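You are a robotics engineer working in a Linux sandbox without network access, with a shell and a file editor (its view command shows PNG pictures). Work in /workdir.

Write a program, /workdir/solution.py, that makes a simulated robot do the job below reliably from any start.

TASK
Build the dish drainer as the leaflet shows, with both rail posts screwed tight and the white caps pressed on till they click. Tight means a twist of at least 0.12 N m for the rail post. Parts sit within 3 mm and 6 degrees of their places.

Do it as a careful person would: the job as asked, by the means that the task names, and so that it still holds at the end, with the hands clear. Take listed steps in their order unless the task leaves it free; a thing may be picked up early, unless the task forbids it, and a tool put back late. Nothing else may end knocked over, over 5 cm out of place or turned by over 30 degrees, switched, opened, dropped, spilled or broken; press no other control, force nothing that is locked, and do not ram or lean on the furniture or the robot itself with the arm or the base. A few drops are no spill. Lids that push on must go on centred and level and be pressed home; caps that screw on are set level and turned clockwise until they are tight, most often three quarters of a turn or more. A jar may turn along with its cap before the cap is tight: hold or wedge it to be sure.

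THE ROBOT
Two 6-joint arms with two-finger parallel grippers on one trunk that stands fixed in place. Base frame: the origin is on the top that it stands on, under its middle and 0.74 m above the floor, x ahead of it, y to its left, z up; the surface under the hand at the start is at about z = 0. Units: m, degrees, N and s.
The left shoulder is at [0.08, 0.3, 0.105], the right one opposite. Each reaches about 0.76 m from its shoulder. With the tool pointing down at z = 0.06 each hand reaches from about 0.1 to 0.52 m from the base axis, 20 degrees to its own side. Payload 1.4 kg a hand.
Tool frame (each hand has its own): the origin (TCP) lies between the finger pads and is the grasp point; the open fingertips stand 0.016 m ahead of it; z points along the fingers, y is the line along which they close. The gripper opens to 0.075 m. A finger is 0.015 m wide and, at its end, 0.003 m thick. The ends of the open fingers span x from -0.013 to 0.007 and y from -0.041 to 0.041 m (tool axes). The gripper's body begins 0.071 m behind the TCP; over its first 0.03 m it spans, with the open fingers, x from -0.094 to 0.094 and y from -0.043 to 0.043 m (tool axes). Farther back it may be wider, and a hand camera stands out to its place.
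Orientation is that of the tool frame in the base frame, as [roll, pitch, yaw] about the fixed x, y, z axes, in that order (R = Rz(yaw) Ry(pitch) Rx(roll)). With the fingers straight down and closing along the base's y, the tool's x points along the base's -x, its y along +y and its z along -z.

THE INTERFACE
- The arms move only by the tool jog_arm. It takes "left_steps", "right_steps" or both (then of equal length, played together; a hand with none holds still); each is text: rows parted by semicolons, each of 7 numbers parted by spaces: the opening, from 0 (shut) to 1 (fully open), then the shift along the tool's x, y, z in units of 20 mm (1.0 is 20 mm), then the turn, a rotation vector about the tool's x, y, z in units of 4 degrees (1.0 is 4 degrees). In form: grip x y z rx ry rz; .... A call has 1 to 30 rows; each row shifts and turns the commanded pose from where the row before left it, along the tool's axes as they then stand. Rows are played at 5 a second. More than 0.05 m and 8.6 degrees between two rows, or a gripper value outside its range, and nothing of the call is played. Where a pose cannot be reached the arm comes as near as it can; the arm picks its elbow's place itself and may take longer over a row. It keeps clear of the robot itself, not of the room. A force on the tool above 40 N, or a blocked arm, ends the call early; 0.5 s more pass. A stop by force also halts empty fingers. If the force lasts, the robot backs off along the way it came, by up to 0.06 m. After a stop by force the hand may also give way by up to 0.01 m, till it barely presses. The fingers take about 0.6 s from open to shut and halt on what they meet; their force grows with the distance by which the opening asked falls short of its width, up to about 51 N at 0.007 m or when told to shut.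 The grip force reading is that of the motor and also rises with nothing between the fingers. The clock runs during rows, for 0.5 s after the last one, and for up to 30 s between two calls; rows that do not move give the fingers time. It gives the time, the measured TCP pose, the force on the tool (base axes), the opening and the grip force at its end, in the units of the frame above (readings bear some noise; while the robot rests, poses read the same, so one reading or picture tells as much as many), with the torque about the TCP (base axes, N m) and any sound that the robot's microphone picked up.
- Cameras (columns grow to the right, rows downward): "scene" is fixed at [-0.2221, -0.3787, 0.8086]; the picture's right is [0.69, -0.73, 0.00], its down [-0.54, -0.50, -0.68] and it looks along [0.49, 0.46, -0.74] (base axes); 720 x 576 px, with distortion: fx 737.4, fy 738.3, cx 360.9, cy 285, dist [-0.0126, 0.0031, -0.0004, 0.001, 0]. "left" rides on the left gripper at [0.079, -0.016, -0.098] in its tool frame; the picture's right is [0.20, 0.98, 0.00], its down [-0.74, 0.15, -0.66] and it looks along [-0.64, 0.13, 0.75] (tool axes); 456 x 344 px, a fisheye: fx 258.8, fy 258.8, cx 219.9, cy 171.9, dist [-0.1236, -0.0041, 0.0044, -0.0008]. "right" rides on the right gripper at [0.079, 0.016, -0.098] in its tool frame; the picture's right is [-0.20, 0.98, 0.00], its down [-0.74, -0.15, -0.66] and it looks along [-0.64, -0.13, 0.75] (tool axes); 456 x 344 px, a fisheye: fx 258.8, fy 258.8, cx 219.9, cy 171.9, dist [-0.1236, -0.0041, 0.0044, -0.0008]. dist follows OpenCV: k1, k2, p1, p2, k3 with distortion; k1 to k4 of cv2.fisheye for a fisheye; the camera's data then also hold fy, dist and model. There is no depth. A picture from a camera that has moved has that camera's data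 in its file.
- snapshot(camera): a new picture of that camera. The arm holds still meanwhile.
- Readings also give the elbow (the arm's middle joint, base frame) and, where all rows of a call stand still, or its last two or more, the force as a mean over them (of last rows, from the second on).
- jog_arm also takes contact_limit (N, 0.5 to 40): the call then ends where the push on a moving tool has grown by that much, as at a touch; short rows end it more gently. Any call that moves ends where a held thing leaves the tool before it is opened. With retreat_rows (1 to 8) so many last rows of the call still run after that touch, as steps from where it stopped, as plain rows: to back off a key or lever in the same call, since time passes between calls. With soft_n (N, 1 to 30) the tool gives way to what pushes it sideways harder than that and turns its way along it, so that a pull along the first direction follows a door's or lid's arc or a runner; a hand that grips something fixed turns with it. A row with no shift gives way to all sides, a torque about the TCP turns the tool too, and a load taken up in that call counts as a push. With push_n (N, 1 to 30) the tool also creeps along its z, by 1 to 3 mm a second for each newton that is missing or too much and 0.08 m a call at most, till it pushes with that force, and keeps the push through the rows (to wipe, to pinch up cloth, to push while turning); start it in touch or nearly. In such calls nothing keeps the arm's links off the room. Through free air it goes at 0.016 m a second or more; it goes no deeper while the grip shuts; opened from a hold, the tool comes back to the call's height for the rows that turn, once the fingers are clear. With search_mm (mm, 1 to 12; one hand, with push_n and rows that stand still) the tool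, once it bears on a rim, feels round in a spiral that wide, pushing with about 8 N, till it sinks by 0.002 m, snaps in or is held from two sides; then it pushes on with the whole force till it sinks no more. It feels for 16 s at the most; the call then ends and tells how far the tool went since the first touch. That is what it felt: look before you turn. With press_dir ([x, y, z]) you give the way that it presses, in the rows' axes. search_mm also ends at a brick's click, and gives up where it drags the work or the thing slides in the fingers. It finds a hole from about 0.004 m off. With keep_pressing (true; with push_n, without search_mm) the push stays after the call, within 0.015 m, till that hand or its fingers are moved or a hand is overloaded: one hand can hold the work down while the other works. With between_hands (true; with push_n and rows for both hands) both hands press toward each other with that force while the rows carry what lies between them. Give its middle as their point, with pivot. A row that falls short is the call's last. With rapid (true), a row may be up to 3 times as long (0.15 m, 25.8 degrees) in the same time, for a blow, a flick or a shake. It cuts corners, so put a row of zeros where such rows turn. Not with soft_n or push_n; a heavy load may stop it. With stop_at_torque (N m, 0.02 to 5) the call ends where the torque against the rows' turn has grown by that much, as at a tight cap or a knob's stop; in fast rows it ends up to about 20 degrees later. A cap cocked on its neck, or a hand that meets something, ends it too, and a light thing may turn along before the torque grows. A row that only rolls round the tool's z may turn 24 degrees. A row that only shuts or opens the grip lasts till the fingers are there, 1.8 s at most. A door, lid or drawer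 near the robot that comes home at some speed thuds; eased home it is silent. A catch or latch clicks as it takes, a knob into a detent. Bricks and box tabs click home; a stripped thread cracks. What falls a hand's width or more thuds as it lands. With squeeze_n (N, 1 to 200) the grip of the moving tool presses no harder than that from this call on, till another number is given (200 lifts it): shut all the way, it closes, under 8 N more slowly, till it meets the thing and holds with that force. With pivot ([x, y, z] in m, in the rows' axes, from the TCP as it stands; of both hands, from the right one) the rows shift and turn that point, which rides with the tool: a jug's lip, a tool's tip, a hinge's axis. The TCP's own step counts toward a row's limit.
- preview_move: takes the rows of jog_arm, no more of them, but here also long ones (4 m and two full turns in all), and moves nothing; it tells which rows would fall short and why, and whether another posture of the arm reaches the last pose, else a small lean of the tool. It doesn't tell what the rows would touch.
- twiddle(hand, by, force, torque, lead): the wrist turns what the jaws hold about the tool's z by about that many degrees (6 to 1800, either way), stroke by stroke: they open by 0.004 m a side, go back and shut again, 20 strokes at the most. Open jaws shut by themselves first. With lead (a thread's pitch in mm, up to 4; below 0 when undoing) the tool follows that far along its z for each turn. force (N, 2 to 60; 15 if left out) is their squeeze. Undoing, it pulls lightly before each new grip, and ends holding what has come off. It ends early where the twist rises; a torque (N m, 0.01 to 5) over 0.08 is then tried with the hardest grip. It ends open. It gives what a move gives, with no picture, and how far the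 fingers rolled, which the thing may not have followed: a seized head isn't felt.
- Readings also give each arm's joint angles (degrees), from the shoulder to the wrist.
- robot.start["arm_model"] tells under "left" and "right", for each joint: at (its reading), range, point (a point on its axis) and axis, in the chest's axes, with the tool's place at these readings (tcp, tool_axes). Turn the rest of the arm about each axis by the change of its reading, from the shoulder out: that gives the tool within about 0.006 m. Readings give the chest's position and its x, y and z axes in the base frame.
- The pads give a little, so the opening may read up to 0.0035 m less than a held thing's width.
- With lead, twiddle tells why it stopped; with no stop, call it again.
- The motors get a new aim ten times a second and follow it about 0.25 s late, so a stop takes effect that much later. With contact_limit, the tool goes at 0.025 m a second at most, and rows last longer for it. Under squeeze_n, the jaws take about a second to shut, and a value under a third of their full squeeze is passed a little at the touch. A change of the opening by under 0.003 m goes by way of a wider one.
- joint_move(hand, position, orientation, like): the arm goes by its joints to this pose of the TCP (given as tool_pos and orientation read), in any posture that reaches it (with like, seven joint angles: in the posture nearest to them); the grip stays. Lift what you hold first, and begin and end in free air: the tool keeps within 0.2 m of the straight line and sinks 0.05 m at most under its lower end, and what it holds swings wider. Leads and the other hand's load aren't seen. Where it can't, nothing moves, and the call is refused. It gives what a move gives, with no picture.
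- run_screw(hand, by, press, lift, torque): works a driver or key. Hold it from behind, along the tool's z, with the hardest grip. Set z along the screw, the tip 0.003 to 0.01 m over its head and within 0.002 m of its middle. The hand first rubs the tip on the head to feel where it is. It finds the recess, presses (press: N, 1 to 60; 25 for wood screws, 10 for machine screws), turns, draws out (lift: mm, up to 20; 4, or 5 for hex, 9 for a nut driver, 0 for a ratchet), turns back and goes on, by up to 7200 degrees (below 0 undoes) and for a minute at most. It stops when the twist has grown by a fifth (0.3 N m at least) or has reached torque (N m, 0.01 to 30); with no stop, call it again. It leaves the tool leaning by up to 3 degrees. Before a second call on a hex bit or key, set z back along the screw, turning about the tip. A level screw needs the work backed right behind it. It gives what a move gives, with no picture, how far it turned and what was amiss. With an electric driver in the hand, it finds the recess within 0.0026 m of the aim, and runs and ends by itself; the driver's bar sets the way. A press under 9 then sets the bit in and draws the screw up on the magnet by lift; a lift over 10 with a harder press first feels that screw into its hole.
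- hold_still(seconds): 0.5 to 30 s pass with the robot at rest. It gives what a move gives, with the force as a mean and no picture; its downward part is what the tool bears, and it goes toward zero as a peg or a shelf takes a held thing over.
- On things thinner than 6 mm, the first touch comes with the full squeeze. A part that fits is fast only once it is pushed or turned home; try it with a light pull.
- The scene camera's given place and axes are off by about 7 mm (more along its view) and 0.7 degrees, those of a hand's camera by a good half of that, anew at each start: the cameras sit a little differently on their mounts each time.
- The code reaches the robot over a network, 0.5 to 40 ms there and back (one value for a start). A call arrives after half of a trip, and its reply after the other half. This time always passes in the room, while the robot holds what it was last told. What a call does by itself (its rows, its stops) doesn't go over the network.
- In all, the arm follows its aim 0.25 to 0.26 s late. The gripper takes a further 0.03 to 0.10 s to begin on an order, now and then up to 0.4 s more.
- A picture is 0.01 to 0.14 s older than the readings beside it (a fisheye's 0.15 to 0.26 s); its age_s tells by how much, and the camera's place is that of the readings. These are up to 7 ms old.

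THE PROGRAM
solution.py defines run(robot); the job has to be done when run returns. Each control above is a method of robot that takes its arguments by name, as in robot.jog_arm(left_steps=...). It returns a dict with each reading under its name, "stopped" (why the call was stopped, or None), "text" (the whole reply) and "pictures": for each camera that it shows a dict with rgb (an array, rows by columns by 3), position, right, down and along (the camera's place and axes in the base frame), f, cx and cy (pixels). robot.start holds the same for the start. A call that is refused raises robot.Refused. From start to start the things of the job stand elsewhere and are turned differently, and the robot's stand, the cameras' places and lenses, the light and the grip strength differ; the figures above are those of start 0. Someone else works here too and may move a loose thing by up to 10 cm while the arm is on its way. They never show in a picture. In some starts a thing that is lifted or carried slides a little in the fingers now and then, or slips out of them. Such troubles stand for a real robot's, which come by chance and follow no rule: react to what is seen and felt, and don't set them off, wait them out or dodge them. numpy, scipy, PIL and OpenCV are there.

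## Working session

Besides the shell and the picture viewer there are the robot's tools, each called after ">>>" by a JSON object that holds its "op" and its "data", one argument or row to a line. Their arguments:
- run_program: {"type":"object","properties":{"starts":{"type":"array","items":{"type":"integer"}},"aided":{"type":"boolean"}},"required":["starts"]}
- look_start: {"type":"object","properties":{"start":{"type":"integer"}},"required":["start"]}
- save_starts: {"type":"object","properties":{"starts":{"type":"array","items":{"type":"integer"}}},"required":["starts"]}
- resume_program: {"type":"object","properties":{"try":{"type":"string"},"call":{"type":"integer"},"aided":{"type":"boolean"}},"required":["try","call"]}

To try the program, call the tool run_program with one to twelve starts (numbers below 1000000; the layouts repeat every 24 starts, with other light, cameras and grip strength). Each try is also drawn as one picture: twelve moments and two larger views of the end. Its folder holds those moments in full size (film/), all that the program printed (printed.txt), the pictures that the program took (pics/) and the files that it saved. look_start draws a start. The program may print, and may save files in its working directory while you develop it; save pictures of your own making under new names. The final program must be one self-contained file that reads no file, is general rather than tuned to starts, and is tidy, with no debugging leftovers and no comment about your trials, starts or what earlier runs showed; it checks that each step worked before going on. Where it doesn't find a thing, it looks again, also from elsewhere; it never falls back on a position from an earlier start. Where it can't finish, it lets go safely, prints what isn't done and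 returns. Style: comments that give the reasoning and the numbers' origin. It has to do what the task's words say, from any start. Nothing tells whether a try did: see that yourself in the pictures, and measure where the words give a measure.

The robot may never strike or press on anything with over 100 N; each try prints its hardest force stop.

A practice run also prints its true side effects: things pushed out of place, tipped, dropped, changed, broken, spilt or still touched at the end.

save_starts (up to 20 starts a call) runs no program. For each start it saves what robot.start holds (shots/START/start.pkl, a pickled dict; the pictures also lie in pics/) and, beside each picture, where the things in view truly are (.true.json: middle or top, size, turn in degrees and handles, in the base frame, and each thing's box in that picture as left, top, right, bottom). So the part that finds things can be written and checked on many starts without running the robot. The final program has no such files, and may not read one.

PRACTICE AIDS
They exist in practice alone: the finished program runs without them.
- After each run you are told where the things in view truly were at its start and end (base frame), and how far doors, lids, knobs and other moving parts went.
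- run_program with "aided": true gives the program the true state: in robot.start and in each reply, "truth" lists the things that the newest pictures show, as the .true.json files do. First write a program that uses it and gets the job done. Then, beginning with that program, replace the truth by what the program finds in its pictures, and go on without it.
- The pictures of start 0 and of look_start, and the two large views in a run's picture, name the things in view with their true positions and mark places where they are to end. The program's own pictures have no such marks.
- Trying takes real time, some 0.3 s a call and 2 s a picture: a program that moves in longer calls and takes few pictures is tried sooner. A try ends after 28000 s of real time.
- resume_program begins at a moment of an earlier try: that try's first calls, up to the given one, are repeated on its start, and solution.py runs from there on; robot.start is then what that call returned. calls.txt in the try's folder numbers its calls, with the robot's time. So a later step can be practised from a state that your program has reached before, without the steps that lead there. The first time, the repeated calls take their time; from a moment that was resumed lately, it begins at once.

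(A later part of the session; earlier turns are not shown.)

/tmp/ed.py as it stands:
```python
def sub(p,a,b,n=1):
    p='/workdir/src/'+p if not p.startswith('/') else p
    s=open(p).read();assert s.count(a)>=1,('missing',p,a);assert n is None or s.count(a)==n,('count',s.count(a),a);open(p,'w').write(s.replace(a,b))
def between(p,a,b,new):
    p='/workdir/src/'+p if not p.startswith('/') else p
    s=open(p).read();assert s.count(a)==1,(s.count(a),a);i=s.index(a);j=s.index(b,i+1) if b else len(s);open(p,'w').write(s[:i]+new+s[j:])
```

```bash
cd /workdir && cat src/70_find.py src/75_survey.py
```

```text
# ---------------------------------------------------------------- looking

LOOK_OPENING = 30 * MM
# The part of the table that the hands can work on, and the grain of maps of it.
WORK_AREA, CELL = np.array([(-0.15, 0.63), (-0.45, 0.63)]), 2.5 * MM
# How far a thing may be from where it is expected: shifts, then turns, in base axes.
LEVEL = np.array([10 * MM, 10 * MM, 0.3 * MM, 0.2 * DEG, 0.2 * DEG, 5 * DEG])
STANDING = np.array([MM, MM, 0.3 * MM, 0.7 * DEG, 0.7 * DEG, 0.1 * DEG])
SLANTING = np.array([10 * MM, 10 * MM, 6 * MM, 8 * DEG, 8 * DEG, 8 * DEG])


class Eyes:
    """Chooses where to look from, keeps the pictures, and finds things in them."""

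    def __init__(self, world, pictures):
        self.world, self.views, self.calibration = world, [], None
        self.stances, self.windows, self.grey = {}, {}, {}
        for arm in world.arms:
            q = world.random.uniform([-110, -45, 35, -10, -55, -105], [110, 60, 150, 82, 55, 105], (40000, 6)) * DEG
            q = q[(arm.frames(q)[-1] @ arm.mount)[:, 2, 2] < -0.45]
            centres, radii = arm.balls(q, LOOK_OPENING)
            self.stances[arm] = q[(world.distances(centres, world.unseen, 0.1) - radii).min(1) > CLEARANCE + 5 * MM]
            self.windows[arm] = arm.view(pictures[arm.side], LOOK_OPENING)

    def look(self, arm):
        view = arm.look()
        view.limbs = limbs(self.world.other(arm)) + limbs(arm, arm.q)[:2]
        self.views = self.views[-40:] + [view]
        return view

    def prospect(self, arm, q, points):
        """How well (0 to 1) each point shows from these joints. What stands in the way counts for a single stance."""
        camera, window = arm.true_pose(q) @ arm.mount, self.windows[arm]
        local, eye = apply(inverse(camera), points), camera[..., :3, 3]
        # From 0.25 m straight above, a pixel is about a millimetre, which is enough for any part.
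        sharpness = 0.25 ** 2 * (eye[..., 2:] - points[:, 2]) / norm(local) ** 3
        quality = np.sqrt(np.clip(sharpness, 0, 1)) * window.shows(window.lens(local))
        if q.ndim == 1:
            things = self.world.things + limbs(self.world.other(arm))
            quality *= self.world.depths(eye, unit(points - eye), things) > norm(local) - 0.025
        return quality

    def tour(self, points, count, known=(), arm=None):
        """Takes the pictures that add most to the known ones about the points, from stances unlike recent ones."""
        arms = [arm] if arm else [arm for arm in self.world.arms if not arm.held]
        need, chosen, offers = np.ones(len(points)), {arm: [] for arm in arms}, {}
        for view in known:
            need *= 1 - 0.65 * self.prospect(view.arm, view.q, points)
        for arm in arms:
            q = self.stances[arm]
            q = q[self.world.clearance(arm, q) > CLEARANCE + 5 * MM]
            offers[arm] = q, self.prospect(arm, q, points)
        for _ in range(count):
            ranked = []
            for arm, (q, quality) in offers.items():
                earlier = np.array([PARKED] + chosen[arm] + [view.q for view in self.views[-20:] if view.arm is arm])
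                novelty = np.minimum(sweep(q[:, None], earlier).min(1) / 0.18, 1)
                for k in np.argsort(-novelty * (quality @ need))[:12]:
                    shown = self.prospect(arm, q[k], points)
                    ranked.append((novelty[k] * shown @ need, arm, q[k], shown))
            _, arm, q, shown = max(ranked, key=lambda offer: offer[0])
            chosen[arm].append(q)
            need *= 1 - 0.65 * shown
        views = []
        for arm, stances in sorted(chosen.items(), key=lambda each: -sweep(each[0].q, PARKED)):
            while stances:
                self.world.go(arm, stances.pop(sweep(np.array(stances), arm.q).argmin()), LOOK_OPENING)
                views.append(self.look(arm))
        return views

    def calibrate(self, views):
        """Learns the arms' errors and the base's place from those pictures that show its pattern of holes."""
        sightings = [(view, *match_holes(view)) for view in views]
        sightings = sorted([(view, inverse(view.pose) @ T, T, count) for view, T, count in sightings if count >= 7],
                           key=lambda sighting: -sighting[3])

        def agreeing(place):
            return [s for s in sightings if norm(apply(s[2], HOLES) - apply(place, HOLES)).max() < 0.08]

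        if not sightings:
            return 0
        sightings = max((agreeing(s[2]) for s in sightings), key=len)
        if self.calibration is None:
            self.calibration = Calibration(self.world.arms, sightings[0][2])
        for view, relative, _, _ in sightings:
            self.calibration.update(view, *fit_board(view, view.pose @ relative)[:2])
        for view in self.views:
            view.pose = view.arm.true_pose(view.q) @ view.arm.mount
        return len(sightings)

    def balance(self):
        """Takes each camera's colour of the grey table, which fills most of the space near the robot."""
        points = grid(np.arange(0, 0.25, 0.01), np.arange(-0.2, 0.2, 0.01), [0.0])
        for arm in self.world.arms:
            spots = [(view, view.project(points)) for view in self.views if view.arm is arm]
            self.grey[arm] = np.median(np.concatenate([sample(v.smooth, at)[v.shows(at)] for v, at in spots]), 0)

    def likeness(self, view, colour):
        """How much each pixel has a colour, from 0 to 1.

        Logarithms of ratios to the table's grey do not change with the light: red over blue is about 0.5 on
        both woods, 0.13 on paper and 0.05 on the caps; green over red is 0.2 on the holders.
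        """
        red, green, blue = cv2.split(np.log((view.smooth + 4) / (self.grey[view.arm] + 4)).astype(np.float32))
        patch = np.ones((5, 5))
        if colour in ("wood", "dark wood"):
            return ramp(red - blue, 0.12, 0.45)
        if colour == "green":
            return ramp(green - red, 0.03, 0.16) * ramp(green - blue, 0.02, 0.08)
        if colour == "white":
            return ramp(blue, -0.4, 0.8)
        if colour == "steel":
            return ramp(green - cv2.erode(green, patch), 0.1, 0.5) * ramp(green, -0.9, -0.4) * ramp(red - blue, 0.35, 0.2)
        busy = ramp(cv2.morphologyEx(green, cv2.MORPH_GRADIENT, patch), 0.12, 0.25)
        other = np.maximum(busy, ramp(green, -0.8, -1.1)) * ramp(np.abs(red - green), 0.15, 0.08)
        return cv2.morphologyEx(other, cv2.MORPH_CLOSE, np.ones((13, 13)))

    def in_sight(self, view, points, ignore=(), swell=1.5 * MM):
        things = [thing for thing in self.world.things if thing is not self.world.table and thing not in ignore]
        depths = self.world.depths(view.eye, unit(points - view.eye), things + view.limbs, swell)
        return view.shows(view.project(points)) & (depths > norm(points - view.eye))

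    def top_view(self, views, colour, z):
        """A map of the work area at height z: how much the pictures agree on the colour there."""
        xs, ys = [np.arange(low, high, 4 * CELL) + 1.5 * CELL for low, high in WORK_AREA]
        points, total, weights = grid(xs, ys, [z]), 0, 0.05

        def fine(values):
            return cv2.resize(values.reshape(len(xs), len(ys), -1).astype(np.float32), None, fx=4, fy=4)

        for view in views:
            rays, pixels = points - view.eye, view.project(points)
            weight = np.clip(0.25 ** 2 * -rays[:, 2] / norm(rays) ** 3, 0, 1) * view.shows(pixels)
            weight[weight > 0] *= self.in_sight(view, points[weight > 0], swell=4 * MM)
            total = total + fine(weight) * cv2.remap(self.likeness(view, colour), fine(pixels), None, cv2.INTER_LINEAR)
            weights = weights + fine(weight)
        return total / weights

    def guesses(self, kind, rest, views, count):
        """The likeliest poses of a thing that rests so: its cross-section is slid and turned over the top view."""
        middle = apply(rest, kind.middle)[2]
        picture = self.top_view(views, kind.colour, middle + 0.97 * kind.half[2] * abs(rest[2, 2]) * kind.round)
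        cells = int(norm(kind.half) / CELL) + 5
        section = grid(*[np.arange(-cells, cells + 1) * CELL] * 2, [middle])
        yaws = np.arange(0, 1 if kind.round and abs(rest[2, 2]) > 0.9 else 180, 4) * DEG
        scores = []
        for yaw in yaws:
            distance = kind.solids[0].distance(apply(inverse(spin(2, yaw) @ rest), section)).reshape(2 * cells + 1, -1)
            if kind is CUP:
                distance = np.abs(distance + MM) - 3 * MM
            inside, band = distance < 0, (distance > 2 * MM) & (distance < 10 * MM)
            kernel = inside / inside.sum() - band / band.sum()
            scores.append(cv2.filter2D(picture, -1, kernel, borderType=cv2.BORDER_REPLICATE))
        best, turns, found = np.max(scores, 0), np.argmax(scores, 0), []
        for _ in range(count):
            i, j = np.unravel_index(best.argmax(), best.shape)
            found.append((best[i, j], flat_pose(*(WORK_AREA[:, 0] + np.array([i, j]) * CELL), yaws[turns[i, j]]) @ rest))
            cv2.circle(best, (int(j), int(i)), int(max(kind.half.max(), 0.018) / CELL), -1.0, -1)
        return found

    def fit(self, thing, views, search, spread=LEVEL, plain=False, frame=None, ahead=0.0):
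        """The thing's pose by its outline in these pictures, and the share of the outline in sight that edges confirm.

        It is searched so far along x and y round its expected place, or round a point ahead of that along x.
        A frame gives other axes, and another pivot, for the search and the spread. With plain, edges of any colour count.
        Out of sight, the share is not a number.
        """
        T, kind, jobs = thing.pose, thing.kind, []
        for view in views:
            # Colour is no help with steel, nor with wood in front of the wooden base.
            backed = np.isfinite(self.world.depths(view.eye, unit(thing.middle - view.eye), self.world.of(BASE)))
            colourless = plain or kind is CUP or (kind is not BASE and "wood" in kind.colour and backed)
            outline = kind.outline(T, view.eye, colourless)
            usable = self.in_sight(view, outline[0], [thing])
            if usable.mean() > 0.2:
                jobs.append((view, [part[usable] for part in outline], None if colourless else self.likeness(view, kind.colour)))
        if not jobs:
            return T, np.nan
        if frame is None:
            frame = pose(T[:3, 3] if abs(T[2, 2]) > 0.8 else thing.middle)
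        search = np.broadcast_to(search, 2)
        pitch = max(1.2 * MM, np.sqrt(search.prod()) / 18)
        steps = grid(*[np.linspace(-1, 1, 2 * max(int(far / pitch), 1) + 1) for far in search])
        shifts = steps * search + [ahead, 0]
        scores = sum(contrast(view, outline, shifts @ frame[:3, :2].T, likeness) for view, outline, likeness in jobs)
        start = np.r_[shifts[(scores - 0.15 * np.abs(scores) * norm(shifts / search)).argmax()], np.zeros(4)]

        def moved(x):
            return frame @ nudge(x) @ inverse(frame)

        # Each picture's own pose is good to a millimetre or two, which limits its say among several. A single
        # picture is the hand's own, and then the thing is wanted where that hand will find it.
        doubt = np.array([1.2 * MM] * 3 + [0.4 * DEG] * 3)
        loose = norm(np.c_[spread, doubt, start / 3])
        weights, total, confirmed = np.diag(np.hypot(spread, start / 3) ** -2), 0, 0
        for view, outline, likeness in jobs:
            x, information, hits = fit_edges(view, lambda y: placed(moved(y), outline), loose, likeness, start=start)
            weight = np.linalg.solve(np.eye(6) + information * doubt ** 2, information) * (hits.sum() / (len(hits) + 3)) ** 2
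            weights, total, confirmed = weights + weight, total + weight @ x, confirmed + hits.sum()
        if len(jobs) > 1:
            x = np.linalg.solve(weights, total)
        return moved(x) @ T, confirmed / (3 + sum(len(job[1][0]) for job in jobs))


# ---------------------------------------------------------------- taking stock

# The share of a thing's outline that has to show for it to count as still there, and as newly found.
STILL_THERE, FOUND = 0.45, 0.65
STOCK = {LONG_HOLDER: 1, SHORT_HOLDER: 1, RAIL: 1, CUP: 1, CAP: 3, POST: 2, GLASS_PEG: 3, PLATE_PEG: 10}


class Survey:
    """Finds the things of the job and keeps track of them."""

    def __init__(self, world, eyes):
        self.world, self.eyes, self.base = world, eyes, None
        self.cells = grid(*[np.arange(low + 0.06, high, 0.04) for low, high in WORK_AREA], [0.0])
        self.cells[::2, 2] = CUP.high
        self.doubted, self.vouched = [], []

    def first_look(self):
        world, eyes = self.world, self.eyes
        for arm in world.arms:
            arm.move(np.linspace(arm.q, PARKED, 11)[1:])
        if not any(eyes.calibrate(eyes.tour(self.cells, count)) for count in (10, 6)):
            raise Setback("the base is nowhere to be seen")
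        self.base = self.base or world.add(Thing(BASE, eyes.calibration.board))
        for arm in world.arms:
            if not any(eyes.calibrate(eyes.tour(apply(self.base.pose, HOLES), 4, arm=arm)) > 1 for _ in range(2)):
                raise Setback(f"the {arm.side} camera does not make out the base")
        self.base.put(eyes.calibration.board)
        eyes.balance()
        views = eyes.views
        if not world.of(LEAFLET):
            self.find_leaflet(views)
        if not self.take_stock(views):
            views = eyes.tour(self.cells, 12)
            self.take_stock(views)
        self.find_clutter(views)
        # A wall runs along the table's left side, beyond the left arm's plate and beyond all that is on the table.
        edge = max(thing.skin[:, 1].max() for thing in world.things if thing.kind.colour)
        world.unseen = [wall(max(0.44, edge + 0.02))]
        return True

    def find_leaflet(self, views):
        """The leaflet stands somewhere close behind the base, as a tent."""
        x, y = self.base.pose[:2, 3]
        leaflet = self.world.add(Thing(LEAFLET, shift(x + 0.14, y) @ spin(1, LEAFLET_LEAN)))
        for search in (0.1, 0.01):
            place, support = self.eyes.fit(leaflet, views, search)
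            leaflet.put(place)
        trace('leaflet', place[:3, 3], yaw_of(place) / DEG, support)
        self.world.add(obstacle(place @ shift(z=LEAFLET.high) @ spin(1, -2 * LEAFLET_LEAN), -297, -8, 2, 410))

    def find_clutter(self, views):
        """Whatever else stands on the table becomes an obstacle: blobs that no picture sees the bare table through."""
        solid = self.eyes.top_view(views, "anything", 0.05) > 0.7
        depth = distance_transform_edt(np.pad(solid, 1))[1:-1, 1:-1] * CELL
        known = [thing for thing in self.world.things if thing is not self.world.table]
        while depth.max() > 12 * MM:
            i, j = np.unravel_index(depth.argmax(), depth.shape)
            place, radius = shift(*(WORK_AREA[:, 0] + np.array([i, j]) * CELL)), min(depth[i, j], 0.04)
            cv2.circle(depth, (int(j), int(i)), int(1.7 * radius / CELL), 0.0, -1)
            if self.world.distances(place[:3, 3] + np.outer([0.01, 0.1], EZ), known, 0.05).min() > 0.04:
                self.world.add(obstacle(place, 0, 100, 2 * radius / MM + 6))

    def take_stock(self, views):
        """Enters what the pictures show of the job's things; tells whether all of them are known then."""
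        world = self.world
        for kind, count in STOCK.items():
            while len(world.of(kind)) < count:
                thing = self.find(kind, views, fallen=kind in (POST, GLASS_PEG, PLATE_PEG))
                if not thing:
                    break
                world.add(thing)
                if kind in SLOTS:
                    self.fill(thing, views)
        return all(len(world.of(kind)) >= count for kind, count in STOCK.items())

    def fill(self, holder, views):
        """Enters the parts that show in a holder, trying it both ways round."""
        world, trials = self.world, []
        for place in holder.pose @ spin(2, np.array([0, np.pi])):
            holder.put(place)
            parts = [Thing(site.kind, site.pose, holder) for site in sites(holder)]
            world.things += parts
            holder.put(self.eyes.fit(holder, views, 4 * MM)[0])
            trials.append((np.nan_to_num([self.eyes.fit(part, views, 2 * MM)[1] for part in parts]), parts, holder.pose))
            del world.things[-len(parts):]
            trace('  holder', holder.pose[:2, 3] * 1000, yaw_of(holder.pose) / DEG, trials[-1][0])
        supports, parts, place = max(trials, key=lambda trial: trial[0].sum())
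        holder.put(place)
        world.things += [part for part, support in zip(parts, supports) if support > 0.3]

    def find(self, kind, views, fallen):
        """A thing of this kind that the pictures show and the world does not yet hold, or None.

        A fallen part may have dropped into a hole, or lie any way up: on the table, on the base, or across its edge.
        """
        world, eyes = self.world, self.eyes
        # The pegs in a holder hide much of its outline.
        best, levels = (0.3 if kind in SLOTS else FOUND, None), [(0, LEVEL), (BOARD[2], LEVEL), (BOARD[2] / 2, SLANTING)]
        for site in [site for stand in world.of(BASE, *SLOTS) for site in sites(stand) if fallen and site.kind is kind]:
            if not any(site.has(part) for part in world.of(kind)):
                support = eyes.fit(site, views, 2 * MM)[1]
                if support > best[0]:
                    trace('  in hole', kind.name, support, site.middle * 1000)
                    best = support, Thing(kind, site.pose, site.parent)
        for (z, spread), rest in product(levels, kind.rests()) if fallen else [(levels[0], pose())]:
            for score, guess in eyes.guesses(kind, shift(z=z) @ rest, views, 1 if kind in SLOTS else 3 if fallen else 6):
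                if score < 0.14:
                    break
                middle = pose(apply(guess, kind.middle))
                for turn in (0, np.pi)[:1 + (abs(rest[2, 2]) < 0.5)]:
                    thing = Thing(kind, middle @ spin(2, turn) @ inverse(middle) @ guess)
                    for search in (8 * MM if kind.round else 20 * MM, 2 * MM):
                        place, support = eyes.fit(thing, views, search, spread)
                        thing.put(place)
                    support -= 0.05 * (spread is SLANTING)
                    if support > best[0]:
                        trace('  guess', kind.name, score, support, thing.middle * 1000, place[:3, 2])
                        best = support, thing
                if best[1] and best[0] + score > 1.1:
                    break
        return best[1]

    def sight_base(self, view):
        """Takes the base's place anew from a close picture, since work on it pushes it about."""
        world, eyes, base = self.world, self.eyes, self.base
        standing = [thing for thing in world.things if thing.parent is base]
        empty = np.flatnonzero(world.distances(apply(base.pose, HOLES), standing, FAR) > 5 * MM)
        fits = [fit_board(view, base.pose, empty, lambda points: eyes.in_sight(view, points, [base]), reaches)
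                for reaches in ((4, 2.5, 1.5), (12, 8, 4, 2.5, 1.5))]
        place, information, hits = max(fits, key=lambda fit: fit[2].sum())
        if hits.sum() < max(10, 0.6 * len(hits)):
            trace('  base unseen', hits.sum(), len(hits))
            return 0 if len(hits) > 30 else np.nan
        eyes.calibration.update(view, place, information)
        trace('  base', hits.sum(), len(hits), eyes.calibration.surprise, (eyes.calibration.board - base.pose)[:2, 3] * 1000, yaw_of(inverse(base.pose) @ eyes.calibration.board) / DEG)
        base.put(eyes.calibration.board)
        return hits.mean()

    def sight(self, thing, views):
        """Takes a thing's place anew if it is about where it was; gives the share of its outline that shows there."""
        eyes, kind, holder = self.eyes, thing.kind, thing.parent
        if thing is self.base:
            return np.fmax.reduce([self.sight_base(view) for view in views])
        if holder:
            self.sight(holder, views)
        if kind in SLOTS:
            thing.put(flat_pose(*thing.pose[:2, 3], yaw_of(thing.pose)))
        expected = thing.pose
        if not kind.round:
            # The sides of a long thing look the same when it has been pushed along them.
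            place, support = eyes.fit(thing, views, (kind.half[0], 10 * MM), frame=expected)
        elif holder:
            # The holes are wider than the pegs, which may stand upright in them or lean by about 8 degrees.
            fits, upright = [eyes.fit(thing, views, 4 * MM, STANDING)], flat_pose(*expected[:2, 3], yaw_of(expected), expected[2, 3])
            for lean in np.r_[[np.zeros(3)], circle(4 * DEG, 6), circle(8 * DEG, 12)] if fits[0][1] < 0.85 else []:
                thing.put(upright @ nudge(np.r_[0, 0, 0, lean]), holder)
                fits.append(eyes.fit(thing, views, 2 * MM, STANDING))
            place, support = max(fits, key=lambda fit: np.nan_to_num(fit[1]) + 0.12 * (fit is fits[0]))
        else:
            place, support = eyes.fit(thing, views, 10 * MM)
        trace('  sight', kind.name, support, apply(place, kind.middle) * 1000, (place - expected)[:2, 3] * 1000, place[:2, 2] / DEG)
        thing.put(place if support > STILL_THERE else expected, holder)
        return support

    def review(self):
        """Checks from above that the loose things are still where they were, as someone else works here too."""
        loose = [thing for thing in self.world.things if thing.kind.colour and not thing.parent and thing.kind is not LEAFLET]
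        views = self.eyes.tour(np.array([thing.middle for thing in loose]), 3)
        self.doubted += [thing for thing in loose if self.sight(thing, views) < STILL_THERE]
        self.resolve()
        return True

    def doubt(self, thing):
        """Breaks off a step because a close picture does not show a thing, unless others have just shown it there."""
        if thing not in self.vouched:
            self.doubted.append(thing)
            raise Setback(f"the {thing.kind.name} does not show where it was")

    def resolve(self):
        while self.doubted:
            self.locate(self.doubted[-1])
            self.doubted.pop()

    def tours(self, near):
        """Ever more pictures of the table, first close round a point and then of all of it."""
        views = []
        for radius, count in ((0.17, 4), (0.3, 5), (2, 10)):
            away = norm((self.cells - near)[:, :2])
            views = views + self.eyes.tour(self.cells[away < away.min() + radius], count, views)
            yield views

    def locate(self, thing):
        """Looks for a thing that may have been moved, or for a lost one, which is not in the world."""
        world, kind = self.world, thing.kind
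        known, riders = thing in world.things, [each for each in world.things if each.parent is thing]
        trace('locate', kind.name, thing.middle * 1000)
        for count, views in enumerate(self.tours(thing.middle)):
            if thing.parent and self.sight(thing.parent, views) < STILL_THERE:
                return self.locate(thing.parent)
            if known and self.sight(thing, views) > (STILL_THERE + FOUND) / 2:
                return self.vouched.append(thing)
            with world.without(thing, *riders):
                found = self.find(kind, views, fallen=kind in GRIPS and (count > 0 or not known))
            if found:
                place = found.pose
                if not kind.round and place[:3, 0] @ thing.pose[:3, 0] < 0:
                    place = place @ spin(2, np.pi)
                if thing is self.base:
                    self.eyes.calibration.replace(place)
                thing.put(place, found.parent)
                return None if known else world.things.append(thing)
        print(f"No {kind.name} is to be seen.")
        if known and kind in GRIPS:
            world.things.remove(thing)
```

```bash
cd /workdir && cat src/40_base.py; cat dev/logwrap.py; cat dev/t.sh dev/sb.sh; ls dev; ls runs | tail -30
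```

```text
# ---------------------------------------------------------------- the base board
# Its frame: origin under its middle, x along it toward the cup's end, y toward the posts' side.

BOARD = np.array([320, 170, 28]) * MM
BACK_ROW, FRONT_ROW, GLASS_HOLES, POST_HOLES = range(0, 5), range(5, 10), range(10, 13), range(13, 15)
HOLES = np.array([(-135 + 40 * i, 15, 28) for i in range(5)] + [(-135 + 40 * i, -55, 28) for i in range(5)]
                 + [(65, 15, 28), (65, -60, 28), (130, -60, 28), (-135, 69, 28), (65, 69, 28)]) * MM
HOLE_RADIUS, INSERT_RADIUS = 6.2 * MM, 4.2 * MM
RECESS, RECESS_RADIUS = np.array([122, 30, 28]) * MM, 29 * MM


def join(*outlines):
    return tuple(np.concatenate(parts) for parts in zip(*outlines))


def placed(T, outline):
    return apply(T, outline[0]), outline[1] @ T[:3, :3].T, outline[2] @ T[:3, :3].T


def hole_outline(centre, radius, count=10):
    spokes = circle(1, count)
    return centre + radius * spokes, np.cross(EZ, spokes), -spokes


def line_outline(a, b, outward, spacing):
    count = max(int(norm(b - a) / spacing), 4)
    return np.linspace(a, b, count + 2)[1:-1], np.tile(unit(b - a), (count, 1)), np.tile(outward, (count, 1))


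def top_outline(size, spacing):
    corners = np.array([(1, 1, 2), (-1, 1, 2), (-1, -1, 2), (1, -1, 2), (1, 1, 2)]) * size / 2
    return join(*[line_outline(a, b, np.cross(unit(b - a), EZ), spacing) for a, b in zip(corners, corners[1:])])


def dark_spots(view):
    """Middles of the small dark blobs that have plain light wood all round them."""
    red = view.smooth[..., 0]
    around = cv2.morphologyEx(red, cv2.MORPH_CLOSE, cv2.getStructuringElement(cv2.MORPH_ELLIPSE, (27, 27)))
    count, labels, stats, _ = cv2.connectedComponentsWithStats((red < 0.65 * around).astype(np.uint8))
    spots = []
    for label in range(1, count):
        x, y, w, h, area = stats[label]
        if not 5 <= area <= 500 or area < 0.5 * w * h or min(x, y) < 4:
            continue
        window = np.s_[y - 4:y + h + 4, x - 4:x + w + 4]
        distance = cv2.distanceTransform((labels[window] != label).astype(np.uint8), cv2.DIST_L2, 3)
        ring = view.smooth[window][(distance > 2) & (distance <= 4)]
        colour = np.median(ring, 0)
        weight = np.clip((0.85 - red[window] / colour[0]) / 0.4, 0, 1) * (distance <= 2)
        if colour[0] > 1.4 * colour[2] and ring[:, 0].std() < 0.14 * colour[0] and weight.sum() > 2:
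            rows, columns = np.indices(weight.shape)
            spots.append(np.array([(weight * columns).sum(), (weight * rows).sum()]) / weight.sum() + [x - 4, y - 4])
    return np.reshape(spots, (-1, 2))


def match_holes(view):
    """The board's pose from its pattern of holes alone, wherever it lies, with the number of holes that agree."""
    spots = dark_spots(view)
    if len(spots) < 6:
        return None, 0
    seen, model = view.on_level(spots, BOARD[2]) @ [1, 1j, 0], HOLES @ [1, 1j, 0]
    # Every pair of spots laid on every pair of holes of about that distance gives a guess.
    (i, j), (a, b) = np.triu_indices(len(seen), 1), np.nonzero(1 - np.eye(len(model)))
    span = (seen[j] - seen[i])[:, None]
    turn = span / (model[b] - model[a])
    k, m = np.nonzero((np.abs(np.abs(turn) - 1) < 0.15) & (np.abs(span) > 0.06) & (np.abs(span) < 0.15))
    turn, origin = turn[k, m], seen[i[k]] - turn[k, m] * model[a[m]]
    gaps = np.abs((turn[:, None] * model + origin[:, None])[..., None] - seen)
    wood = view.smooth[..., 0] > 1.45 * view.smooth[..., 2]
    inner = top_outline(BOARD - [0.02, 0.02, 0], 0.02)[0]
    prior = np.diag(np.array([0.1, 0.1, 0.012, 3 * DEG, 3 * DEG, 1]) ** -2.0)
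    best, tried = (0, None, 0), set()
    for guess in np.argsort(-np.exp(-(gaps.min(2) / 0.008) ** 2).sum(1))[:300]:
        nearest, close = gaps[guess].argmin(1), gaps[guess].min(1) < 0.008
        key = tuple(np.where(close, nearest, -1))
        if key in tried or len(tried) >= 12:
            continue
        tried.add(key)
        T, x = flat_pose(origin[guess].real, origin[guess].imag, np.angle(turn[guess])), np.zeros(6)
        for gate in (6, 4, 2, 1.2, 1.2):
            miss, J = jacobian(lambda y: (view.project(apply(T @ nudge(y), HOLES)) - spots[nearest])[close].ravel(), x)
            x = x - np.linalg.solve(J.T @ J / EDGE_NOISE ** 2 + prior, J.T @ miss / EDGE_NOISE ** 2 + prior @ x)
            off = norm(view.project(apply(T @ nudge(x), HOLES))[:, None] - spots)
            nearest, close = off.argmin(1), off.min(1) < gate
        # The rows repeat every 40 mm; a guess that is one hole off has its margin off the wood.
        margin = view.project(apply(T @ nudge(x), inner))
        bare = (view.shows(margin) & (sample(wood.astype(float), margin) < 0.5)).sum()
        score = np.exp(-off.min(1) ** 2).sum() - 0.1 * x @ prior @ x - 0.1 * bare
        if score > best[0]:
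            best = (score, T @ nudge(x), close.sum())
    return best[1:]


class Calibration:
    """A Kalman filter for both arms' errors and the board's place, fed with the board's pose in hand pictures."""

    def __init__(self, arms, board):
        self.arms = arms
        self.state = np.r_[np.zeros(2 * len(ERROR_SPREAD)), board[:2, 3], yaw_of(board)]
        self.doubt = np.diag(np.r_[ERROR_SPREAD, ERROR_SPREAD, 0.1, 0.1, 0.5] ** 2)

    @property
    def board(self):
        return flat_pose(*self.state[-3:])

    def loosen(self, by):
        """Allows for the board having been pushed about this far since it was last seen."""
        self.doubt[-3:, -3:] += np.diag([by, by, by / 0.15]) ** 2

    def replace(self, board):
        self.state[-3:] = np.r_[board[:2, 3], yaw_of(board)]
        self.loosen(0.02)

    def update(self, view, board, information):
        """Takes in one sighting; gives the board's pose in that view under the new calibration."""
        arm, n = view.arm, len(ERROR_SPREAD)
        index = np.r_[np.arange(n) + n * self.arms.index(arm), 2 * n + np.arange(3)]
        in_tool = arm.mount @ inverse(view.pose) @ board

        def miss(x):
            gap = inverse(arm.true_pose(view.q, x[:n]) @ nudge(x[-6:]) @ in_tool) @ flat_pose(*x[n:n + 3])
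            return np.r_[gap[:3, 3], turn_of(gap)]

        # What the error model cannot explain is about half a millimetre and a tenth of a degree at the tool.
        unexplained = np.diag([0.5 * MM] * 3 + [0.12 * DEG] * 3) ** 2
        sighting = np.linalg.inv(information + np.diag(np.array([0.03] * 3 + [0.2] * 3) ** -2.0))
        state = self.state
        for attempt in range(3):
            value, J = jacobian(miss, np.r_[state[index], np.zeros(6)])
            H = np.zeros((6, len(state)))
            H[:, index] = J[:, :-6]
            value = value + H @ (self.state - state)
            noise = sighting + J[:, -6:] @ unexplained @ J[:, -6:].T
            self.surprise = value @ np.linalg.solve(H @ self.doubt @ H.T + noise, value)
            if attempt == 1 and self.surprise > 30:
                self.loosen(0.05)
            gain = self.doubt @ H.T @ np.linalg.inv(H @ self.doubt @ H.T + noise)
            state = self.state - gain @ value
        self.state, self.doubt = state, self.doubt - gain @ H @ self.doubt
        for k, each in enumerate(self.arms):
            each.error = state[k * n:(k + 1) * n]
        view.pose = arm.true_pose(view.q) @ arm.mount
        return arm.true_pose(view.q) @ in_tool


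def fit_board(view, guess, empty=range(13), usable=None, reaches=(4, 2.5, 1.5)):
    holes = [hole_outline(HOLES[k], INSERT_RADIUS if k in POST_HOLES else HOLE_RADIUS) for k in empty]
    shape = join(top_outline(BOARD, 0.01), *holes)
    likeness = np.log(np.maximum(view.smooth[..., 0] - view.smooth[..., 2], 0) + 15)
    x, information, hits = fit_edges(view, lambda x: placed(guess @ nudge(x), shape),
                                     [0.01, 0.01, 0.005, 1.5 * DEG, 1.5 * DEG, 3 * DEG], likeness, reaches, usable=usable)
    return guess @ nudge(x), information, hits


import pickle, time, sys, os, glob, json, traceback
np.set_printoptions(precision=2, suppress=True, linewidth=200)
RESUME = None
ROBOT = []
def trace(*a): print('[%d]' % (len(ROBOT[-1].log) - 1) if ROBOT else '', *['%.2f' % x if isinstance(x, (float, np.floating)) else x for x in a])
def load_log(d):
    out = []
    with open(d + '/log.pkl', 'rb') as f:
        try:
            while True: out.append(pickle.load(f))
        except EOFError: pass
    if isinstance(out[0], list):
        out = out[0]; fs = sorted(glob.glob(d + '/pics/*.png'), key=lambda f: int(os.path.basename(f).split('_')[0]))
        def P(f): return dict(json.load(open(f[:-4] + '.json')), rgb=np.fromfile(f, np.uint8))
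        out[0][2]['pictures'] = {f.split('_')[-1][:-4]: P(f) for f in fs[:3]}; fs = fs[3:]
        for e in out:
            if e[0] == 'snapshot': e[2]['pictures'] = {e[1]['camera']: P(fs.pop(0))}
    return out
def pack(r): return dict(r, pictures={k: dict(p, rgb=cv2.imencode('.png', np.asarray(p['rgb'])[..., ::-1])[1]) for k, p in r.get('pictures', {}).items()})
def unpack(r): return dict(r, pictures={k: dict(p, rgb=cv2.imdecode(p['rgb'], 1)[..., ::-1].copy()) for k, p in r.get('pictures', {}).items()})
class End(BaseException): pass
class Logged:
    """Logs calls; first replays `past` (a loaded log)."""
    def __init__(s, robot, past=()):
        ROBOT.append(s); s.r = robot; s.past = past; s.log = []; s.f = open('log.pkl', 'wb') if robot else None
        s.Refused = robot.Refused if robot else type('Refused', (Exception,), {})
        s.start = unpack(past[0][2]) if past else robot.start
        s.add(past[0] if past else ('start', {}, pack(robot.start)))
    def add(s, e):
        s.log.append(e)
        if s.f: pickle.dump(e, s.f); s.f.flush()
    def __getattr__(s, name):
        if name.startswith('__'): raise AttributeError(name)
        def call(**kw):
            if len(s.log) < len(s.past):
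                e = s.past[len(s.log)]; assert e[0] == name, (len(s.log), e[0], name); s.add(e)
                if isinstance(e[2], str): raise s.Refused(e[2])
                if len(s.log) == len(s.past): print('--- live from here')
                return unpack(e[2])
            if not s.r: raise End()
            t = time.time()
            try: r = getattr(s.r, name)(**kw)
            except s.Refused as e:
                s.add((name, kw, str(e))); raise
            s.add((name, kw, dict(pack(r), real=time.time() - t)))
            return r
        return call
def run(robot):
    out = sys.stdout; sys.stderr = sys.stdout = open('out.txt', 'w', buffering=1); t = time.time()
    try: main(Logged(robot, load_log('/workdir/runs/' + RESUME[0])[:RESUME[1] + 1] if RESUME else ()))
    except Exception: traceback.print_exc(limit=-4, file=sys.stdout)
    finally: print('real', round(time.time() - t), 'cpu', round(time.process_time())); sys.stdout.close(); sys.stderr = sys.stdout = out


# ---- checkpoints: state_<call>.pkl
G = {}; FROM = None
def skip(job, goal): return False
def checkpoint(job):
    robot = ROBOT[-1] if ROBOT else None
    if not robot or not robot.r: return
    w, e = job.world, job.eyes; names = {id(v): k for k, v in globals().items() if isinstance(v, Kind)}
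    def T(t): return dict(kind=names.get(id(t.kind)) or [s.__dict__ for s in t.kind.solids], parent=w.things.index(t.parent) if t.parent in w.things else None, attrs={k: v for k, v in t.__dict__.items() if k not in ('kind', 'parent')})
    pickle.dump(dict(arms=[{k: v for k, v in a.__dict__.items() if k not in ('robot', 'held', 'reply')} for a in w.arms], things=[T(t) for t in w.things], unseen=[T(t) for t in w.unseen],
                     cal=(e.calibration.state, e.calibration.doubt), grey=[e.grey[a] for a in w.arms], rng=w.random.bit_generator.state), open('state_%d.pkl' % (len(robot.log) - 1), 'wb'))
def restore(job, run, call):
    d = pickle.load(open('/workdir/runs/%s/state_%d.pkl' % (run, call), 'rb')); w, e = job.world, job.eyes
    def T(t):
        if isinstance(t['kind'], str): kind = globals()[t['kind']]
        else:
            ss = [Solid(0, 1, 1) for _ in t['kind']]; [s.__dict__.update(x) for s, x in zip(ss, t['kind'])]; kind = Kind('obstacle', None, *ss)
        th = Thing(kind, pose()); th.__dict__.update(t['attrs']); return th
    w.things = [T(t) for t in d['things']]; w.unseen = [T(t) for t in d['unseen']]; w.table = w.things[0]; w.random.bit_generator.state = d['rng']
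    for th, t in zip(w.things, d['things']): th.parent = None if t['parent'] is None else w.things[t['parent']]
    for a, x, g in zip(w.arms, d['arms'], d['grey']): a.__dict__.update(x); e.grey[a] = g
    job.survey.base = w.of(BASE)[0]; e.calibration = Calibration(w.arms, pose()); e.calibration.state, e.calibration.doubt = d['cal']
def resumed(robot, run, call, offline=False):
    """A job restored at a checkpoint; offline, the rest of the log is replayed."""
    log = load_log('/workdir/runs/' + run); r = Logged(robot, log if offline else log[:call + 1])
    for x in log[1:call + 1]: r.add(x)
    job = G['j'] = Job(r); restore(job, run, call); return job
def main(robot):
    job = G['j'] = resumed(robot.r, *FROM) if FROM else Job(robot)
    missing = job.build(); job.persist(job.withdraw); trace('END missing', missing, job.world.arms[0].reply['clock'])
#!/bin/sh
# t.sh RUN A B [exclude regex]
awk -v a=$2 -v b=$3 '{ if (match($0,/^\[[0-9]+\]/)) n=substr($0,2,RLENGTH-2)+0; if (n>=a && n<=b) print }' /workdir/runs/$1/out.txt | grep -vE "SETBACK|${4:-XXXX}" | tr -s ' ' | cut -c1-150 | awk '!s[$0]++'
#!/bin/sh
# setbacks per run
for d in /workdir/runs/$1; do echo "== $(basename $d)"; awk '{ if (match($0,/^\[[0-9]+\]/)) n=substr($0,2,RLENGTH-2)+0; if ($0 ~ /^Setback|slipped|GAVE UP|No .* is to be|Error|END miss/) { sub(/^\[[0-9]+\] /,""); sub(/^Setback: (the )?/,""); $0=substr($0,1,70); if ($0==p) printf ",%d", n; else printf "\n %s %d", $0, n; p=$0 } } END {print ""}' $d/out.txt | grep -v '^$' | head -${2:-14}; done
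bel.py
e1.py
e2.py
e3.py
e4.py
e5.py
e6.py
e7.py
e8.py
ed.py
fing.py
fric.py
h.py
heldset.py
heldtest.py
hist.py
hs.py
j1.py
j2.py
k1.py
logwrap.py
mock.py
mw.py
off.py
offers.py
p1.py
rep.py
rv.py
s1.py
sb.sh
seq.py
sn.py
sv.py
t.sh
v8.pkl
018_start2
018_start8
018_start9
019_start2
020_start0
020_start1
020_start13
020_start19
020_start2
020_start8
020_start9
021_start0
021_start1
022_start19
022_start3
022_start8
023_start0
023_start11
023_start17
023_start22
023_start23
023_start3
023_start8
023_start9
024_start0
024_start17
024_start22
024_start23
024_start3
024_start9
```

```bash
cd /workdir && for r in 024_start0 024_start9 024_start17; do echo == $r; grep -n -m1 -A12 "rail post .* pitch" runs/$r/out.txt | tr -s ' ' | cut -c1-170 | head -7; done; grep -c "base unseen" runs/024_*/out.txt; grep -c "  base [0-9]" runs/024_*/out.txt; cat dev/bel.py; cat dev/k1.py; cat dev/ed.py; cat /tmp/b.py
```

```text
== 024_start0
13:[49] rail post left pitch 42.00 cost 6.63 [ 338.64 -185.63 79.5 ] to [450.38 216.1 85.5 ] t 94.10
14-[51] sight holder of the posts nan [ 379.84 -173.4 10.98] [0. 0.] [ 0.03 -0.01]
15-[51] sight rail post 0.85 [ 336.16 -183.78 79.4 ] [-2.53 1.81] [0.09 0.03]
16-[52] settle 0 [-0.93 2.58 -1.18] [ 0.06 -0.27 0.41 0.34 -0.09 -0.13]
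17-[53] settle 1 [-2. 0.05 0.06] [-0.23 -0.2 0.26 0.01 0.16 -0.04]
18-[54] settle 2 [ 0.31 -0.87 0.18] [-0.03 0.12 -0.17 -0.08 0.05 -0.02]
19-[55] settle 3 [-0.73 1.28 -3.28] [ 0.02 0.02 0.43 0.03 -0.09 -0.03]
== 024_start9
13:[47] rail post left pitch 42.00 cost 5.95 [ 342.18 -163.89 79.53] to [438.82 242.44 85.5 ] t 80.90
14-[49] sight holder of the posts nan [ 378.12 -140.31 11.01] [0. 0.] [0.03 0. ]
15-[49] sight rail post 0.87 [ 342.99 -163.43 79.47] [0.72 0.39] [0.13 0.08]
16-[50] settle 0 [-1. 0.23 -2.45] [-0.06 0.2 0.01 0.22 -0.01 0.11]
17-[51] settle 1 [1.47 0.73 0.58] [ 0.08 0.12 -0.37 0.33 0.32 0.12]
18-[52] settle 2 [-0.36 -1.12 0.01] [-0.12 0. 0.1 -0.31 0.11 0.08]
19-[53] settle 3 [ 1.96 -0.13 1.85] [ 0.15 -0.18 0.14 -0.47 0.02 -0.15]
== 024_start17
13:[46] rail post right pitch 58.00 cost 5.88 [ 392.73 -216.75 79.57] to [423.76 215.63 85.5 ] t 96.90
14-[48] sight holder of the posts nan [ 423.85 -187.07 11.06] [0. 0.] [0.01 0. ]
15-[48] sight rail post 0.47 [ 381.71 -216.18 79.58] [-11.02 0.59] [ 0. -0.02]
16-[49] rail post right pitch 58.00 cost 5.29 [ 381.71 -216.18 79.58] to [423.76 215.63 85.5 ] t 110.30
17-[51] sight holder of the posts nan [ 423.85 -187.07 11.06] [0. 0.] [0.01 0. ]
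18-[51] sight rail post 0.42 [ 380.08 -214.16 79.56] [-0.06 2.2 ] [-1.56 -0.2 ]
19-[51] SETBACK
runs/024_start0/out.txt:12
runs/024_start17/out.txt:0
runs/024_start22/out.txt:1
runs/024_start23/out.txt:4
runs/024_start3/out.txt:0
runs/024_start9/out.txt:12
runs/024_start0/out.txt:83
runs/024_start17/out.txt:59
runs/024_start22/out.txt:47
runs/024_start23/out.txt:145
runs/024_start3/out.txt:50
runs/024_start9/out.txt:45
# exec after off.py: job at the believed state after a call
_C={}
def beliefs(run):
    if run not in _C: _C.clear();log=load_log(rundir(run));_C[run]=log,pickle.load(open(f'/tmp/rep/{run}.pkl','rb')),Job(Logged(None,log[:1]))
    return _C[run]
def at(run,i):
    log,B,job=beliefs(run);b=B[i];w=job.world
    for a,x,g in zip(w.arms,b['arms'],b['grey']): a.__dict__.update(x);a.held=None;a.anchored=True;job.eyes.grey[a]=g
    def K(k):
        if isinstance(k,str): return globals()[k]
        ss=[Solid(0,1,1) for _ in k];[s.__dict__.update(x) for s,x in zip(ss,k)];return Kind('obstacle',None,*ss)
    w.things=[Thing(K(t[0]),t[1]) for t in b['things']];w.table=w.things[0];w.unseen=[wall(b['unseen'][0])] if len(b['unseen'])==1 else World(job.robot).unseen
    for th,t in zip(w.things,b['things']):
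        th.fitted=t[2];p=t[3]
        if isinstance(p,str): p=w.arms[p=='right'];p.held=th
        elif p is not None: p=w.things[p]
        th.put(t[1],p)
    job.survey.base=w.of(BASE)[0];job.eyes.calibration=c=Calibration(w.arms,job.survey.base.pose);job.planner.shunned=[]
    k=max(j for j in B if j<=i and B[j]['cal']);c.state,c.doubt=[x.copy() for x in B[k]['cal']];job.site=b['site']
    return job
def view_at(run,i,state=None):
    job=at(run,i if state is None else state);log=beliefs(run)[0];n,kw,r=log[i];arm=job.world.arms[kw['camera']=='right']
    arm.q,arm.width=[beliefs(run)[1][i]['arms'][arm.side=='right'][k] for k in('q','width')]
    v=arm.view(unpack(r)['pictures'][arm.side],arm.width);v.limbs=limbs(job.world.other(arm))+limbs(arm,arm.q)[:2];v.call=i;return job,v
def overlay(run,i,sc=3,box=None,gamma=.8):
    job,v=view_at(run,i);w=job.world;base=job.survey.base
    sets=[np.concatenate([v.project(apply(base.pose,hole_outline(h,INSERT_RADIUS if k>12 else HOLE_RADIUS,16)[0])) for k,h in enumerate(HOLES)]+[v.project(apply(base.pose,top_outline(BOARD,.01)[0]))])]
    o=[v.project(t.kind.outline(t.pose,v.eye)[0]) for t in w.things if t.kind in GRIPS or t.kind in SLOTS]
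    return show(v,sets+[np.concatenate(o)],sc,box,gamma,text=f'{run[4:]} {i}')
def true_of(run,i,name,near):
    ts=[t for t in beliefs(run)[0][i][2].get('truth',[]) if name in t['name']]
    return min(ts,key=lambda t:norm(np.array(t['centre'])-near)) if ts else None


# insertion test: no screwing, go on after failures
Fitter.screw = lambda self, post: None
TRIES = 4
def main(robot):
    job = G['j'] = Job(robot)
    job.persist(job.survey.first_look)
    for goal in sites(job.survey.base):
        if goal.kind in (RAIL,): continue
        checkpoint(job)
        if not job.persist(job.advance, goal): trace('GAVE UP', goal.kind.name); job.persist(job.withdraw)
    job.persist(job.withdraw)
def sub(p,a,b,n=1):
    p='/workdir/src/'+p.replace('.py','')+'.py' if not p.startswith('/') else p
    s=open(p).read();assert s.count(a)>=1,('missing',p,a);assert n is None or s.count(a)==n,('count',s.count(a),a);open(p,'w').write(s.replace(a,b))
def between(p,a,b,new):
    p='/workdir/src/'+p.replace('.py','')+'.py' if not p.startswith('/') else p
    s=open(p).read();assert s.count(a)==1,(s.count(a),a);i=s.index(a);j=s.index(b,i+1) if b else len(s);open(p,'w').write(s[:i]+new+s[j:])
exec(open('/workdir/dev/off.py').read());exec(open('/workdir/dev/mw.py').read())
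for s in (STARTS[int(sys.argv[1])::2] if len(sys.argv)==2 else map(int,sys.argv[2:])): plan_all(s)
```

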